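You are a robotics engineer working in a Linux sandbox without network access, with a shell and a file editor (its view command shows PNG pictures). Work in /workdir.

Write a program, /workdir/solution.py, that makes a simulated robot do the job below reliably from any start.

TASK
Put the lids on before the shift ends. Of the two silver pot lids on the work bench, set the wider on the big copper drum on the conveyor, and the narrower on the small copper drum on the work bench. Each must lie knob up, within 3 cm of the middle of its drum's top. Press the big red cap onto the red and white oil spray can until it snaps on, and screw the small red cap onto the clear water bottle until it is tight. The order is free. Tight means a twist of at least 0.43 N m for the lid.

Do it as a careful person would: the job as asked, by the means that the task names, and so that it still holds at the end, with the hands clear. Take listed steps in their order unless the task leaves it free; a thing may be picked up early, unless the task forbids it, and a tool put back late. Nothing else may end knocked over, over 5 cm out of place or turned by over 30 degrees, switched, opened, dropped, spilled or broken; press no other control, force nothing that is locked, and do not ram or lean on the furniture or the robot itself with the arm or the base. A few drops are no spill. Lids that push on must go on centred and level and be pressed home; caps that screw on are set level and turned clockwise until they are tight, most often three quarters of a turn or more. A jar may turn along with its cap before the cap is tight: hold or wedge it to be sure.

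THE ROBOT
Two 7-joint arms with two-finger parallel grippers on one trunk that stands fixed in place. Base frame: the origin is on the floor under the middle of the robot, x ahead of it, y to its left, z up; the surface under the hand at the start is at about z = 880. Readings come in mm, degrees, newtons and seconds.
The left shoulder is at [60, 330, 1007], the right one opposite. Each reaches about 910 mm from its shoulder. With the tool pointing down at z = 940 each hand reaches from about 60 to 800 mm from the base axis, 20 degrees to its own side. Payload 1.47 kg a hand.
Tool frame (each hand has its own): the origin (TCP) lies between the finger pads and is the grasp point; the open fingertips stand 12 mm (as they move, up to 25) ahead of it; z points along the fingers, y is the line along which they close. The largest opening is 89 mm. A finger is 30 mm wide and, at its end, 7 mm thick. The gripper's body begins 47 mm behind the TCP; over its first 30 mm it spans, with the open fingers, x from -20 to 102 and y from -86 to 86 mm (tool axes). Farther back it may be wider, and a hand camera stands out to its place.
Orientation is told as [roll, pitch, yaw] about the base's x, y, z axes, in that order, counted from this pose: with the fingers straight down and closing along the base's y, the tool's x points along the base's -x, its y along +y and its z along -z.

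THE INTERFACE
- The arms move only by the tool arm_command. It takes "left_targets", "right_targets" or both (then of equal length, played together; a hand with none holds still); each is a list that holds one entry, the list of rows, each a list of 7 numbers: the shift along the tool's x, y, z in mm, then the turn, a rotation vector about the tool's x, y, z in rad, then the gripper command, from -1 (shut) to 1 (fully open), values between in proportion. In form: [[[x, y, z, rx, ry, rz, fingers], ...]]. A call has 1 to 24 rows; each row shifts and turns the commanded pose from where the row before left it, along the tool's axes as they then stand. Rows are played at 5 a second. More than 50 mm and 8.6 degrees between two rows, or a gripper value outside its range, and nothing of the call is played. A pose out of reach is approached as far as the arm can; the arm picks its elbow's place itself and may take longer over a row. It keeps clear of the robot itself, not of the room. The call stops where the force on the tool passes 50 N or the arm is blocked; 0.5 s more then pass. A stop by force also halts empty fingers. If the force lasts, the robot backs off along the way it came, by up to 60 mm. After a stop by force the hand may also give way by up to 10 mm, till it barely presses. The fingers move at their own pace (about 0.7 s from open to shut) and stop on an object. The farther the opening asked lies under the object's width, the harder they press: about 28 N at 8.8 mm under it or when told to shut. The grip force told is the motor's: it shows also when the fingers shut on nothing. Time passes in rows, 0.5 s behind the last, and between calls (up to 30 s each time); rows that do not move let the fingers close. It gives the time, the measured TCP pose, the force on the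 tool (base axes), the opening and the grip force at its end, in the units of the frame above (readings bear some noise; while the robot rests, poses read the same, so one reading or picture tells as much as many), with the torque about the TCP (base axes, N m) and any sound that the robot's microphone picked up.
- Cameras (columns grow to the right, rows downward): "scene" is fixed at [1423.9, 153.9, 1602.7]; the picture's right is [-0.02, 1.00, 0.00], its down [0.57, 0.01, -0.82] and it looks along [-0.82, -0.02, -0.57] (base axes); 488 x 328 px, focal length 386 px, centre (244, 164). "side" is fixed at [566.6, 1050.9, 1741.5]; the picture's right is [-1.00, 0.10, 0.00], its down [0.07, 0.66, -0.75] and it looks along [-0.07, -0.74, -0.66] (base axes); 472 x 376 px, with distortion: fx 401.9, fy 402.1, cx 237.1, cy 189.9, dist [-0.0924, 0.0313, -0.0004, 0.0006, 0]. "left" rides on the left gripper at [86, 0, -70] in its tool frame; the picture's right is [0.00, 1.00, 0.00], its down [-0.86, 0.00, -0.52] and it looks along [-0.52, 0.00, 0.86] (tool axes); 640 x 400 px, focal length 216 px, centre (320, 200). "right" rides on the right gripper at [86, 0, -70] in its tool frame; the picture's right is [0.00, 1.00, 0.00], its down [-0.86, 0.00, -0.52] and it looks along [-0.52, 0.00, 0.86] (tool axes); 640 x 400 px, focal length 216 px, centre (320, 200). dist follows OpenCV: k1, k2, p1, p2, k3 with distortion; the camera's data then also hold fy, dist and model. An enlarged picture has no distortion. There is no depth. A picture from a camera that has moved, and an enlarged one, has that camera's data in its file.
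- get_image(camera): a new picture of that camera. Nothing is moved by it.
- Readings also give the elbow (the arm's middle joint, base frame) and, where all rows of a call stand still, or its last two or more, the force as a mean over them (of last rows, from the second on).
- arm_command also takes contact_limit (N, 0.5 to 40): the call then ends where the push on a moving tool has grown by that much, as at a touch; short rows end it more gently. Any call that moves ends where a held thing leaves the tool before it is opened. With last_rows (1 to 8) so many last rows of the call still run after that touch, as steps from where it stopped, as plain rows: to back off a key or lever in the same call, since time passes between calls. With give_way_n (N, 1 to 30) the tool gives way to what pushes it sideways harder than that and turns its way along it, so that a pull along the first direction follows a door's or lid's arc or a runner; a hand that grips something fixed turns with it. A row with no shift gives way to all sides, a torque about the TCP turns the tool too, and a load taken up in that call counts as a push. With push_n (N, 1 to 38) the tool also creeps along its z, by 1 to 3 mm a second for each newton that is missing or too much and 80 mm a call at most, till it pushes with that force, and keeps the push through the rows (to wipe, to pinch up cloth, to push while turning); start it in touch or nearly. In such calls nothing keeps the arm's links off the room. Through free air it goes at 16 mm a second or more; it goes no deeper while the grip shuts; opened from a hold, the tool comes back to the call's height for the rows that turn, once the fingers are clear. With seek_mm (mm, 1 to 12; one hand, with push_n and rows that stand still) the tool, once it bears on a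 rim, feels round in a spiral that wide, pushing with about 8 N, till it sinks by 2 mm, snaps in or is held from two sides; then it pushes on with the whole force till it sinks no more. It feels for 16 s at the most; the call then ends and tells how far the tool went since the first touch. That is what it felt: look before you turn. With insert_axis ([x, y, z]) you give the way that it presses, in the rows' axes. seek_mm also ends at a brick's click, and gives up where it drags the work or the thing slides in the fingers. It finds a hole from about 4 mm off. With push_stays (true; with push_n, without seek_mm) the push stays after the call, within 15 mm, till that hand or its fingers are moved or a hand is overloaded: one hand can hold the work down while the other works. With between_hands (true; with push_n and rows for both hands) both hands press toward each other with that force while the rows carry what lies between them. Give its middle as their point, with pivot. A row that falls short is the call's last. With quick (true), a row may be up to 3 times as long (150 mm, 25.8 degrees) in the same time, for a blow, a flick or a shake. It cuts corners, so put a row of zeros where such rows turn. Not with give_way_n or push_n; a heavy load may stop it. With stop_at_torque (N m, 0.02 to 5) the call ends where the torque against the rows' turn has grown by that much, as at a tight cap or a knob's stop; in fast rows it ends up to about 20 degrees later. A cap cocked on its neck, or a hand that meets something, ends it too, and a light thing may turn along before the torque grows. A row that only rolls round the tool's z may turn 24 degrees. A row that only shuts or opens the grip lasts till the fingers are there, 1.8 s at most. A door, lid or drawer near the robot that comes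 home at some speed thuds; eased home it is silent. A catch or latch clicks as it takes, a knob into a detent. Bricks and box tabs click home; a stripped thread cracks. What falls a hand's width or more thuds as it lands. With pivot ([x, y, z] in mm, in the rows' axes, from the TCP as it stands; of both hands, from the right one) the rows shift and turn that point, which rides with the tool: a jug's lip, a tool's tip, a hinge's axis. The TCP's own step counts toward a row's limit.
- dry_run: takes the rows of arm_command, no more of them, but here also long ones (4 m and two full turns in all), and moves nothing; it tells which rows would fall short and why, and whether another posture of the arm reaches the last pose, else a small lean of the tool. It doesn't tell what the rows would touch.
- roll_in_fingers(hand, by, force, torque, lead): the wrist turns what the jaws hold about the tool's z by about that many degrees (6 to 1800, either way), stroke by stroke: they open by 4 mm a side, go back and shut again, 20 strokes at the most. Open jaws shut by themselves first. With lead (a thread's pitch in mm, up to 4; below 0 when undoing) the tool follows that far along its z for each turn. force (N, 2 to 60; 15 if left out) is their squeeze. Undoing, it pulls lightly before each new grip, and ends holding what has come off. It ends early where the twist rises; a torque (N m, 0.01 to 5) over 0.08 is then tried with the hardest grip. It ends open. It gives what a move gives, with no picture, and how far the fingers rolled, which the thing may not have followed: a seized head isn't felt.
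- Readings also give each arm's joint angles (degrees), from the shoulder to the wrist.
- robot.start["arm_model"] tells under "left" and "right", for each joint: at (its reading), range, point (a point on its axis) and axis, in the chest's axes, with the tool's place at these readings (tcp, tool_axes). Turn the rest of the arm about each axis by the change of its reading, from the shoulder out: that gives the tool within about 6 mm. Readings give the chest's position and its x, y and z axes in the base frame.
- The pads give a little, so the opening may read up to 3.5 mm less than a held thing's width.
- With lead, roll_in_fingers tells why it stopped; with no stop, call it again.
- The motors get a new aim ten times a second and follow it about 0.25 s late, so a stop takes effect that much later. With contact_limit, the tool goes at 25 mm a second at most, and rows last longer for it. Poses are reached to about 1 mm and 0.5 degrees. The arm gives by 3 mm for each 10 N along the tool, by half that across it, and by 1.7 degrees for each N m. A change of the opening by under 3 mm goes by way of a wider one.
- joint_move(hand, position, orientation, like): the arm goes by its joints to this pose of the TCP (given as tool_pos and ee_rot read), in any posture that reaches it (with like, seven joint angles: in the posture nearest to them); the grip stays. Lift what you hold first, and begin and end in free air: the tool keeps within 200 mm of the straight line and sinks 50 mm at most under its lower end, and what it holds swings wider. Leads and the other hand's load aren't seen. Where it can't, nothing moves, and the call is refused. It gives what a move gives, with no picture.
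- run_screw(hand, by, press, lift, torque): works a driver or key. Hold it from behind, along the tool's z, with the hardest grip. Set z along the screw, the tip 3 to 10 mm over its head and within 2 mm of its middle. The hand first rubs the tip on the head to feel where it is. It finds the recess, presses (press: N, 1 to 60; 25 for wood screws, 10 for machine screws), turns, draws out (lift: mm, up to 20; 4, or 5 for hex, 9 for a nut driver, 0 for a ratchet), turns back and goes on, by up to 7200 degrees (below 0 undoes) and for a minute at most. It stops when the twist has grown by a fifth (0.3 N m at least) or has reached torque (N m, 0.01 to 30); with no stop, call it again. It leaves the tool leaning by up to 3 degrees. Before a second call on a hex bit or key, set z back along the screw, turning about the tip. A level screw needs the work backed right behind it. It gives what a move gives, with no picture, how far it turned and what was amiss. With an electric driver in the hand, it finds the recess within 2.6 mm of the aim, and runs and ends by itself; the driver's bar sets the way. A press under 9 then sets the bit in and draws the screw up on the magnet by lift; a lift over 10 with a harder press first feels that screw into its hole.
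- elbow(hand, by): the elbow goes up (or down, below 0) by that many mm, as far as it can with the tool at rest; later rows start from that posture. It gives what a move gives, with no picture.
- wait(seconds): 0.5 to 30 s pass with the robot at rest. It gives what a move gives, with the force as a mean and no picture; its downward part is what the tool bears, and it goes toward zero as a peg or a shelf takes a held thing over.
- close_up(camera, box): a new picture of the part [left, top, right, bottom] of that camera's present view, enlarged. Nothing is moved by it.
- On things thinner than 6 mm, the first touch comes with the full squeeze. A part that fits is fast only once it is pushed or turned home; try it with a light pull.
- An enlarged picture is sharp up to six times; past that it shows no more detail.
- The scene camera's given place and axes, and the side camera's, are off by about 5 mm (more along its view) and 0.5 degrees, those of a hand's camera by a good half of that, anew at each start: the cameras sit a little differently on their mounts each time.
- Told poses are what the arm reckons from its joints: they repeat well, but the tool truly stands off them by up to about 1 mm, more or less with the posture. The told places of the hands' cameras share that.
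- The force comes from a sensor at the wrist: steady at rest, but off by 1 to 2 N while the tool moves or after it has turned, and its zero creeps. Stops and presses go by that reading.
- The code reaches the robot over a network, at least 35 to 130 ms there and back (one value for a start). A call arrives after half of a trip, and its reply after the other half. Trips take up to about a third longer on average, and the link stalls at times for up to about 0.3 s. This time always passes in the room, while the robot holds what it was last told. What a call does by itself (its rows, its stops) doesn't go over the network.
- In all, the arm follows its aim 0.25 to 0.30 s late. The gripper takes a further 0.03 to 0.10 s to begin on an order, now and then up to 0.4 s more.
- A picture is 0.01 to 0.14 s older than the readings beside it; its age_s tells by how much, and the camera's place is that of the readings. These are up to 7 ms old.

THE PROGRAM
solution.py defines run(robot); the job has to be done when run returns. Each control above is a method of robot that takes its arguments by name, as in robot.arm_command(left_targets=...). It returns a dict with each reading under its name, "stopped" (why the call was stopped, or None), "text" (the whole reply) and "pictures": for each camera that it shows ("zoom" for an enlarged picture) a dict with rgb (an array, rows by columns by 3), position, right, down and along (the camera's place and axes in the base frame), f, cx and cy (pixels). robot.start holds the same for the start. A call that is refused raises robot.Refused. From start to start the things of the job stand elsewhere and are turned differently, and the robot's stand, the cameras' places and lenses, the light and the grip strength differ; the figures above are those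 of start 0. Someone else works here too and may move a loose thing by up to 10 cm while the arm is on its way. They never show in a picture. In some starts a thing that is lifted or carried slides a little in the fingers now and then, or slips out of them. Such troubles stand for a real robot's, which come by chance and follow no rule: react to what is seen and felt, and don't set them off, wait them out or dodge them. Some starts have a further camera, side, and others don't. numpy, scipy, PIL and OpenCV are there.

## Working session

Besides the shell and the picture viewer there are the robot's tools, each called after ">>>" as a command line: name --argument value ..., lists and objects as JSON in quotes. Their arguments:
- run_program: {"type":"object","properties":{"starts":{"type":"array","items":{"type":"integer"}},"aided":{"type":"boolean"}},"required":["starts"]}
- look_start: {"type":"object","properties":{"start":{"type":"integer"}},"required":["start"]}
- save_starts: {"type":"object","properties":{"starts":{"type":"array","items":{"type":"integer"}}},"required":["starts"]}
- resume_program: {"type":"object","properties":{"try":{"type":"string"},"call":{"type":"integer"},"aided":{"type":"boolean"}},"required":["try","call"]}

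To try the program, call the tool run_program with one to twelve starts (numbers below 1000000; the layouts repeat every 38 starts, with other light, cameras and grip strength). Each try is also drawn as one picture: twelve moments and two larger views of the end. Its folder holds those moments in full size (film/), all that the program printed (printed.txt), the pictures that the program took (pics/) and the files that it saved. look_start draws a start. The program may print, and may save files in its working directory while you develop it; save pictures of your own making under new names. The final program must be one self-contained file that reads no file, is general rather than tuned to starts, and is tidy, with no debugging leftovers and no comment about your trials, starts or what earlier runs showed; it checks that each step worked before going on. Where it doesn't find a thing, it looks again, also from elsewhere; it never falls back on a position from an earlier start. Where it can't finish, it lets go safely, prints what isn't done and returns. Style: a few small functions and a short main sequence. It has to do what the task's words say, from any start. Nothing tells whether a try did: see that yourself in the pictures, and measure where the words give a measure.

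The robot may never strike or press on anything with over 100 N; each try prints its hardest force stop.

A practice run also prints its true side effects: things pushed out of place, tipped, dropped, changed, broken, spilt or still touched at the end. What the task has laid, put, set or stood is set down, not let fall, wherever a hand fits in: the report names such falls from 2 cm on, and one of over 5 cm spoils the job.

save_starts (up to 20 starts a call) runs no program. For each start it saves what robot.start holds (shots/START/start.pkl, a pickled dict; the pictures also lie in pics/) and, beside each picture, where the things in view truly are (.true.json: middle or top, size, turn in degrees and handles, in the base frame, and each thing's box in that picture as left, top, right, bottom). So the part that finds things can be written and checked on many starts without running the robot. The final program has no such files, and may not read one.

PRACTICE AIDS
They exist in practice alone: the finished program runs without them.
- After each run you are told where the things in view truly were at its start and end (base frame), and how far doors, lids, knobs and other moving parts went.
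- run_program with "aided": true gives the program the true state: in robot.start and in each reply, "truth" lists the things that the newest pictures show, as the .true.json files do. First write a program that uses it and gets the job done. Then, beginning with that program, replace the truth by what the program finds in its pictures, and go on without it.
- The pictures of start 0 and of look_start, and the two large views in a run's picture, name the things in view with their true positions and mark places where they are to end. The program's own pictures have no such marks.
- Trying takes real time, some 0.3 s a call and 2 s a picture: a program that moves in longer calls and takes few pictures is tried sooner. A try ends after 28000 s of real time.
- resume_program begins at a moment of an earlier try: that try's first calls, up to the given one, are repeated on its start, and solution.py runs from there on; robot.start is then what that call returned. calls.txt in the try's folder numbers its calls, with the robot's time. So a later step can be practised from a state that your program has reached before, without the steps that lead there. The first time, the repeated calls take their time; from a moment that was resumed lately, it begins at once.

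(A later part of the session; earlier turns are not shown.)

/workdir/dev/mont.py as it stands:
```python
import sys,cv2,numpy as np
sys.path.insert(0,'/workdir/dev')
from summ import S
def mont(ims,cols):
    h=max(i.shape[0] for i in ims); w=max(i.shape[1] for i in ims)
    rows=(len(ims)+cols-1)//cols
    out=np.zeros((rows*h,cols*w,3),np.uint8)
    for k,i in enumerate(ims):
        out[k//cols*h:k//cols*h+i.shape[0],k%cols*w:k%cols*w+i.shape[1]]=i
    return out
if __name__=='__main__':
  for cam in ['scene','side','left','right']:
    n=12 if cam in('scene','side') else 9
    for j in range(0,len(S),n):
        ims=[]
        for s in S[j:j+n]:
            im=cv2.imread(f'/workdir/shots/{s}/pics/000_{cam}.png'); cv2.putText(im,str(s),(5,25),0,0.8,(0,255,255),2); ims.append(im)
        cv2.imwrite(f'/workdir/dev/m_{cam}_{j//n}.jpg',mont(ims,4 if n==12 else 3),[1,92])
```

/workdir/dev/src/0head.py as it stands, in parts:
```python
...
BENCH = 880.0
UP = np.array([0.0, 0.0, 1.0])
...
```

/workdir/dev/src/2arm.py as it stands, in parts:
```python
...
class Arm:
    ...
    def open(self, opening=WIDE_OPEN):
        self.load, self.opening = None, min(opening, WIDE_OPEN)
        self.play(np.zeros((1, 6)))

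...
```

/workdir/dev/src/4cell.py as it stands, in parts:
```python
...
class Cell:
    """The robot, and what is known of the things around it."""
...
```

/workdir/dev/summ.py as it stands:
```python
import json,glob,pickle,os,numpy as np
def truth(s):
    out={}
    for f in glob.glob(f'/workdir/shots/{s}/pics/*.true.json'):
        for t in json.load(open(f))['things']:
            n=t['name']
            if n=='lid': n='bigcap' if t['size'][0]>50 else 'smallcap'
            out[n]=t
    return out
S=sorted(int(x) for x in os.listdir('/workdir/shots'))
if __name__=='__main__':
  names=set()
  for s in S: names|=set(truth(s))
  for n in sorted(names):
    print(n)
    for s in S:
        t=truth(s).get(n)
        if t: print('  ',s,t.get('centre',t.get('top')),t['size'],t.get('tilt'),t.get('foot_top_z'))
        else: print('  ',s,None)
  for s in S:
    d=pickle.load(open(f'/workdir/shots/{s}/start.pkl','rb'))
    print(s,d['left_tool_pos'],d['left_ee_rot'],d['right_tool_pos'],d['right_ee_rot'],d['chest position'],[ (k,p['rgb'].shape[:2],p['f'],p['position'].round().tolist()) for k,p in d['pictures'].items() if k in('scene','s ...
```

View /workdir/dev/v.jpg

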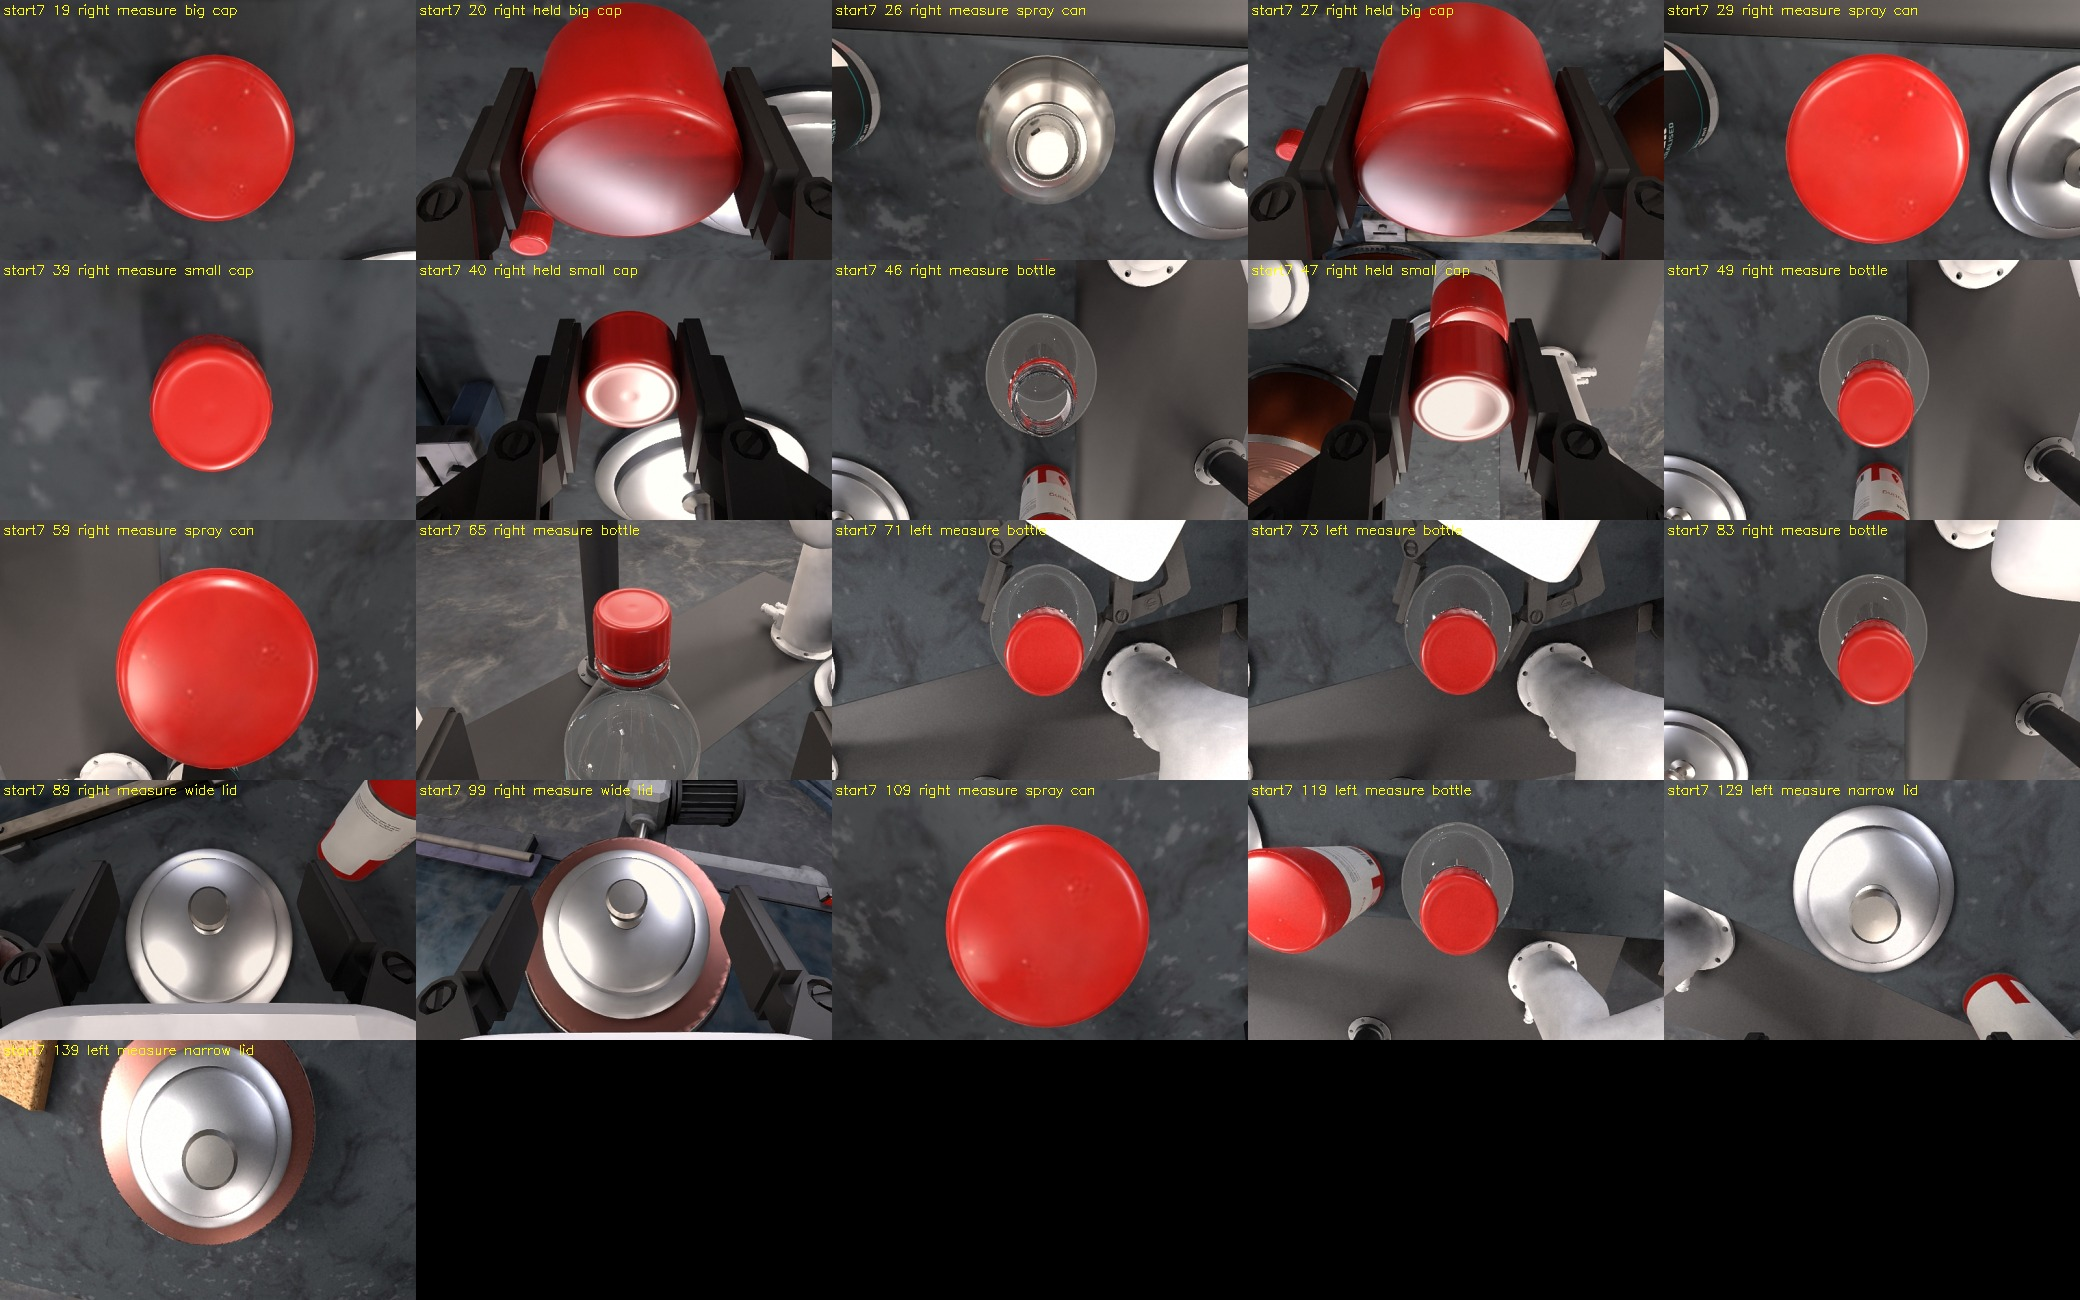

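```bash
cd /workdir; python3 - <<'E'
import sys,pickle,cv2,numpy as np
sys.path.insert(0,'dev'); from mont import mont
s,rec=pickle.load(open('runs/012_start7/rec.pkl','rb')); s0,rec0=pickle.load(open('runs/012_start0/rec.pkl','rb'))
g=lambda r: cv2.imdecode(r['pic']['rgb'],1)[...,::-1]
up=lambda im,k: cv2.resize(im,None,fx=k,fy=k,interpolation=cv2.INTER_CUBIC)
z=[r for r in rec0 if r['zoom'] and 'bottle' in r['tag']]; c=[r for r in rec0 if r['zoom'] and 'can' in r['tag']]
ims=[up(g(rec[46])[110:290,220:430],3),up(g(z[0])[90:270,215:425],3),up(g(c[0])[65:335,165:480],2)]+[cv2.imread(f'runs/009_start2/pics/{n}.png') for n in('015_right','018_right','030_zoom')]
cv2.imwrite('dev/v.jpg',mont(ims,3),[1,93]); print({k:v for k,v in rec[46]['pic'].items() if k!='rgb'})
E
```

```text
{'position': array([ 210.4, -223.7, 1263.7]), 'right': array([-9.98e-01,  6.38e-02,  5.00e-04]), 'down': array([0.0549, 0.8533, 0.5186]), 'along': array([ 0.0325,  0.5175, -0.855 ]), 'f': 472.4, 'cx': 317.8, 'cy': 393.4, 'age_s': 0.047}
```

View /workdir/dev/v.jpg

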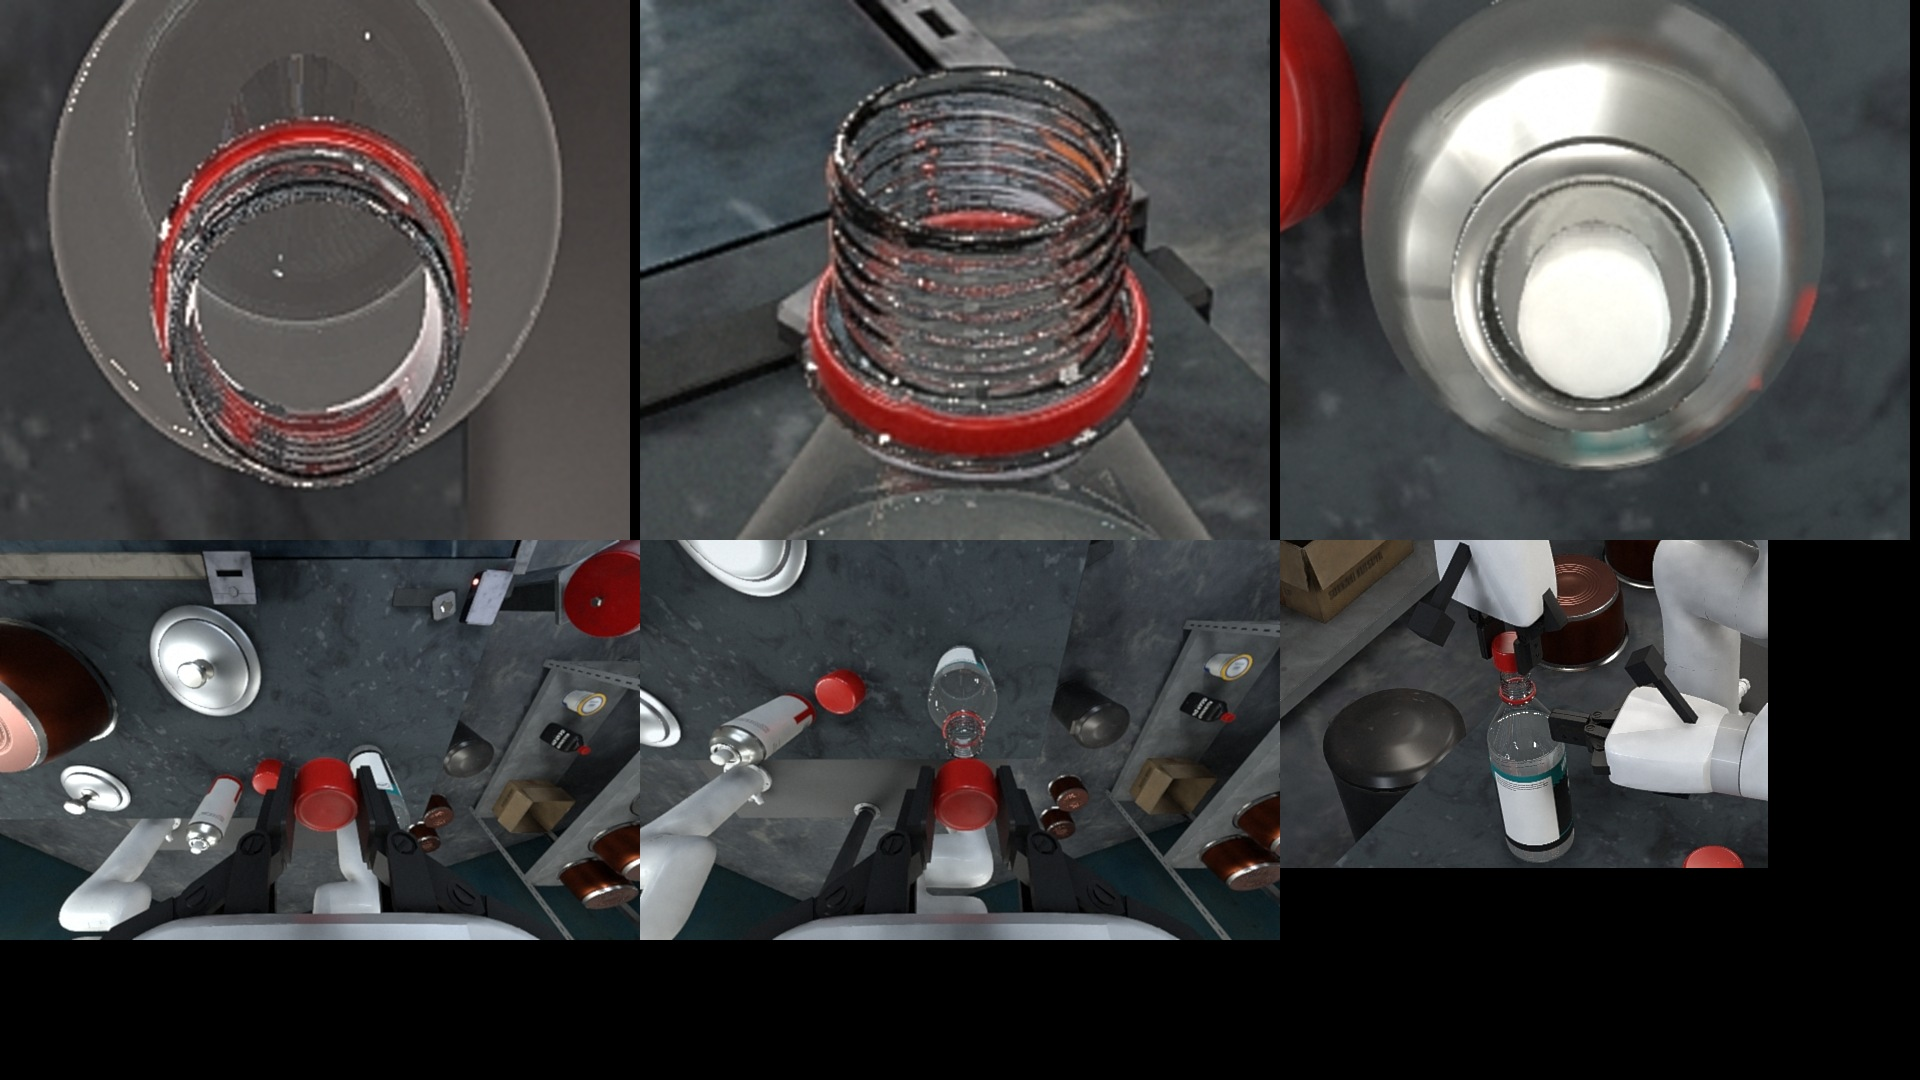

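```bash
cd /workdir; cat > dev/src/5a_view.py <<'E'
# ---------------------------------------------------------------- pictures

class View:
    """A picture, with the way from points in the base frame to its pixels."""

    def __init__(self, cell, camera, picture):
        self.picture = picture
        self.size = np.array(picture['rgb'].shape[1::-1])
        self.arm = next((arm for arm in cell.arms if arm.side == camera), None)

    def place(self, mount=None):
        """The camera's position and axes, corrected for how it sits on its mount."""
        if mount is None:
            mount = self.arm.mount if self.arm else np.zeros(6)
        axes = np.array([self.picture[axis] for axis in ('right', 'down', 'along')])
        turn = Rotation.from_rotvec(mount[3:], degrees=True).as_matrix()
        return self.picture['position'] + mount[:3] @ axes, turn @ axes

    def pixels(self, points):
        position, axes = self.place()
        lens = self.picture
        local = (points - position).astype(np.float32) @ axes.T.astype(np.float32)
        flat = local[..., :2] / np.maximum(local[..., 2:], 0.01)
        if 'dist' in lens:
            square = np.minimum((flat ** 2).sum(-1, keepdims=True), 2)
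            flat = flat * (1 + lens['dist'][0] * square + lens['dist'][1] * square ** 2)
        focal = np.float32([lens['f'], lens.get('fy', lens['f'])])
        return np.float32(flat * focal + np.float32([lens['cx'], lens['cy']]) - 0.5)

    def on_bench(self, rays, mount):
        """Where rays, given in the camera's axes, meet the bench."""
        position, axes = self.place(mount)
        rays = rays @ axes
        return position + rays * (BENCH - position[2]) / rays[:, 2:]


def sample(image, pixels):
    return cv2.remap(image, pixels, None, cv2.INTER_LINEAR)


def bench_texture(view, grid):
    """The bench as seen from straight above, with shadows and sheen taken out."""
    grey = np.log(sample(view.picture['rgb'].mean(2, dtype=np.float32), view.pixels(grid)) + 10)
    detail = cv2.GaussianBlur(grey, None, 1.3) - cv2.GaussianBlur(grey, None, 5)
    detail /= np.sqrt(cv2.GaussianBlur(detail ** 2, None, 8)) + 0.005
    return np.uint8(np.clip(128 + 40 * detail, 0, 255))


def calibrate(arm, views):
    """Find how the hand's camera sits on its mount: the bench must look the same in all views."""
    x, y = np.meshgrid(np.arange(100, 900, 2.0), np.arange(-700, 700, 2.0))
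    grid = np.dstack([x, y, np.full(x.shape, BENCH)])
    spots = np.float32(np.mgrid[20:380:10, 20:680:10].reshape(2, -1).T).copy()
    textures = [bench_texture(view, grid) for view in views]
    pairs = []
    for i, j in zip(*np.triu_indices(len(views), 1)):
        matched, _, unlike = cv2.calcOpticalFlowPyrLK(textures[i], textures[j], spots, None,
                                                      winSize=(25, 25), maxLevel=1)
        shift = np.linalg.norm(matched - spots, axis=1)
        good = (unlike[:, 0] > 2) & (unlike[:, 0] < 17) & (shift < 10)
        pair = []
        for view, at in (views[i], spots[good]), (views[j], matched[good]):
            position, axes = view.place()
            pair += [view, (grid[0, 0] + 2 * at @ np.eye(2, 3) - position) @ axes.T]
        pairs.append(pair)

    def misfit(mount):
        apart = [(a.on_bench(p, mount) - b.on_bench(q, mount))[:, :2] for a, p, b, q in pairs]
        return np.r_[np.vstack(apart).ravel(), mount * np.repeat([0.1, 1], 3)]

    for scale in 3, 0.5:
        arm.mount = least_squares(misfit, arm.mount, loss='cauchy', f_scale=scale).x
    return [len(p[1]) for p in pairs], np.median(np.abs(misfit(arm.mount)))


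E
cat > dev/lib.py <<'E'
import sys,time,pickle,glob; sys.path.insert(0,'/workdir/dev')
for _f in sorted(glob.glob('/workdir/dev/src/*.py')): exec(compile(open(_f).read(),_f,'exec'))
from mont import mont
np.set_printoptions(precision=2,suppress=True,linewidth=220)
NAMES={'metal lid':'wide lid','small pot lid':'narrow lid','drum small top':'small drum','second copper drum top':'big drum','penetrating oil can':'spray can','rinse water bottle':'bottle'}
def truths(L):
    out={}
    for t in L or []:
        n=NAMES.get(t['name']) or (t['name']=='lid' and ('big cap' if max(t['size'])>55 else 'small cap'))
        if n: out[n]=np.r_[t.get('centre',t.get('top'))[:2],880 if 'drum' in n else t['foot_top_z'][0]]
    return out
class R0:
    Refused=KeyError
    def __init__(s,start): s.start=start
def load(run):
    s,rec=pickle.load(open(f'/workdir/runs/{run}/rec.pkl','rb')); return Cell(R0(s)),rec
def view(cell,r):
    cell.now.update(r['now'])
    for a in cell.arms:
        a.opening=r['arms'][a.side][0]; a.load=next((t for t in cell.things if t.name==r['arms'][a.side][1]),None)
    return View(cell,r['cam'],dict(r['pic'],rgb=cv2.imdecode(r['pic']['rgb'],1)))
E
cat > dev/t7.py <<'E'
from lib import *
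for run in sys.argv[1:]:
    cell,rec=load(run)
    for a in cell.arms:
        vs=[View(cell,a.side,cell.robot.start['pictures'][a.side])]+[view(cell,r) for r in rec if r['cam']==a.side and r['tag']=='around']
        lo=[view(cell,r) for r in rec if r['cam']==a.side and r['tag'].startswith('measure') and not r['zoom']]
        for n,V in(('all',vs),('-start',vs[1:]),('-last',vs[:3]),('low',lo[:8])):
            if len(V)<2: continue
            a.mount=np.zeros(6); t=time.time(); o=calibrate(a,V); print(run,a.side,n,a.mount,o[0][:8],round(o[1],2),round(time.time()-t,1))
    if run==sys.argv[1]:
        x, y = np.meshgrid(np.arange(100, 900, 2.0), np.arange(-700, 700, 2.0)); grid = np.dstack([x, y, np.full(x.shape, BENCH)])
        cv2.imwrite('/workdir/dev/v.jpg',np.hstack([bench_texture(v,grid) for v in vs]))
E
cd dev; python3 t7.py 012_start0 012_start7 012_start12
```

```text
012_start0 left all [-0.68 -1.32  4.12  0.    0.14 -0.32] [503, 671, 651, 1082, 426, 615] 0.44 0.3
012_start0 left -start [-0.15 -2.14  7.64  0.01  0.22 -0.43] [843, 426, 874] 0.5 0.1
012_start0 left -last [-1.08 -0.78  3.42 -0.02  0.09 -0.24] [614, 674, 434] 0.32 0.1
012_start0 left low [-1.6  -0.48  0.22 -0.06 -0.   -0.02] [577, 273, 575, 68, 248, 755] 0.35 0.3
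012_start0 right all [-1.03  2.42 -7.79 -0.02 -0.17  0.27] [234, 334, 447, 878, 404, 562] 0.49 0.3
012_start0 right -start [-4.17  2.28 -4.58 -0.03 -0.71  1.1 ] [486, 152, 690] 0.55 0.1
012_start0 right -last [-1.98  2.1  -5.32  0.01 -0.18  0.14] [239, 357, 380] 0.68 0.2
012_start7 left all [ 0.13  0.48 -1.36 -0.01  0.1  -0.19] [471, 485, 580, 1016, 483, 607] 0.6 0.2
012_start7 left -start [ 0.15 -0.93  5.17 -0.01  0.13 -0.24] [477, 591, 594] 0.62 0.1
012_start7 left -last [-2.22  2.17 -1.03 -0.16 -0.13 -0.13] [474, 485, 462] 0.54 0.1
012_start7 left low [-0.18  0.42 -0.85 -0.01  0.02 -0.11] [781, 962, 93, 45, 119, 97, 56, 101] 0.16 0.2
012_start7 right all [-1.77 -1.49 -4.84  0.19 -0.02 -0.16] [573, 646, 889, 1072, 525, 723] 0.46 0.2
012_start7 right -start [-3.77  0.42 -6.47  0.03 -0.45  0.7 ] [383, 621, 1090] 0.38 0.1
012_start7 right -last [-1.52 -0.63 -3.04  0.05  0.05 -0.19] [607, 646, 990] 0.45 0.2
012_start7 right low [-0.12 -0.18 -0.23  0.01  0.01 -0.01] [192, 281, 266, 294, 269, 462, 248, 1229] 0.66 0.9
012_start12 left all [-1.66 -1.52  2.27  0.02 -0.06  0.03] [494, 611, 665, 1073, 368, 1014] 0.66 0.2
012_start12 left -start [-0.96 -1.37  4.36 -0.04  0.01  0.16] [476, 371, 766] 0.45 0.1
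012_start12 left -last [-1.29 -1.83  6.05  0.01 -0.2   0.31] [494, 606, 1073] 0.45 0.2
012_start12 right all [ 4.34  0.12 -3.    0.14  0.13 -0.1 ] [314, 418, 594, 787, 228, 440] 0.84 0.2
012_start12 right -start [-8.87  1.66 -5.53 -0.01 -1.9   3.14] [429, 500, 440] 1.04 0.2
012_start12 right -last [-0.58 -3.07  5.25  0.05 -0.44  0.94] [290, 418, 457] 0.62 0.2
```

View /workdir/dev/v.jpg

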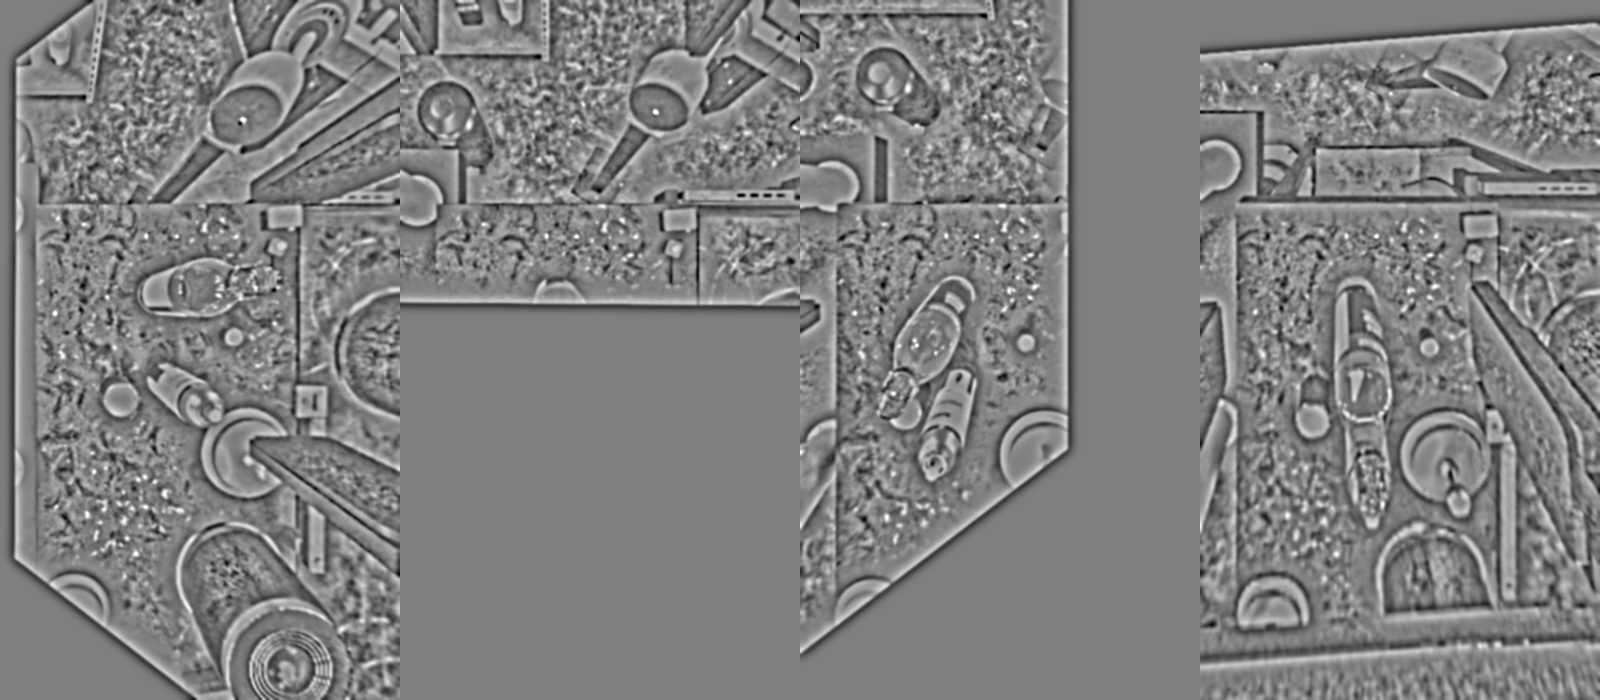

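```bash
cd /workdir
cat > dev/t8.py <<'E'
from lib import *
from summ import S,truth
rows=[]
for name,h in(('rinse water bottle',243),('penetrating oil can',162)):
  for s in S[1::4]:
    d=pickle.load(open(f'/workdir/shots/{s}/start.pkl','rb')); cell=Cell(R0(d)); t=truth(s)
    for cam,p in d['pictures'].items():
        v=View(cell,cam,p); f=np.r_[t[name]['centre'][:2],880]; e=p['position']-f-h/2*UP; e/=np.linalg.norm(e); r=np.cross(UP,e); r/=np.linalg.norm(r); u=np.cross(e,r)
        a,b=np.meshgrid(np.arange(-55,55,1.),np.arange(135,-135,-1.)); P=f+h/2*UP+a[...,None]*r+b[...,None]*u
        rows.append(sample(p['rgb'],v.pixels(P))[...,::-1])
cv2.imwrite('/workdir/dev/v.jpg',mont(rows,18),[1,93])
E
cd dev; python3 t8.py
```

```text
(no output)
```

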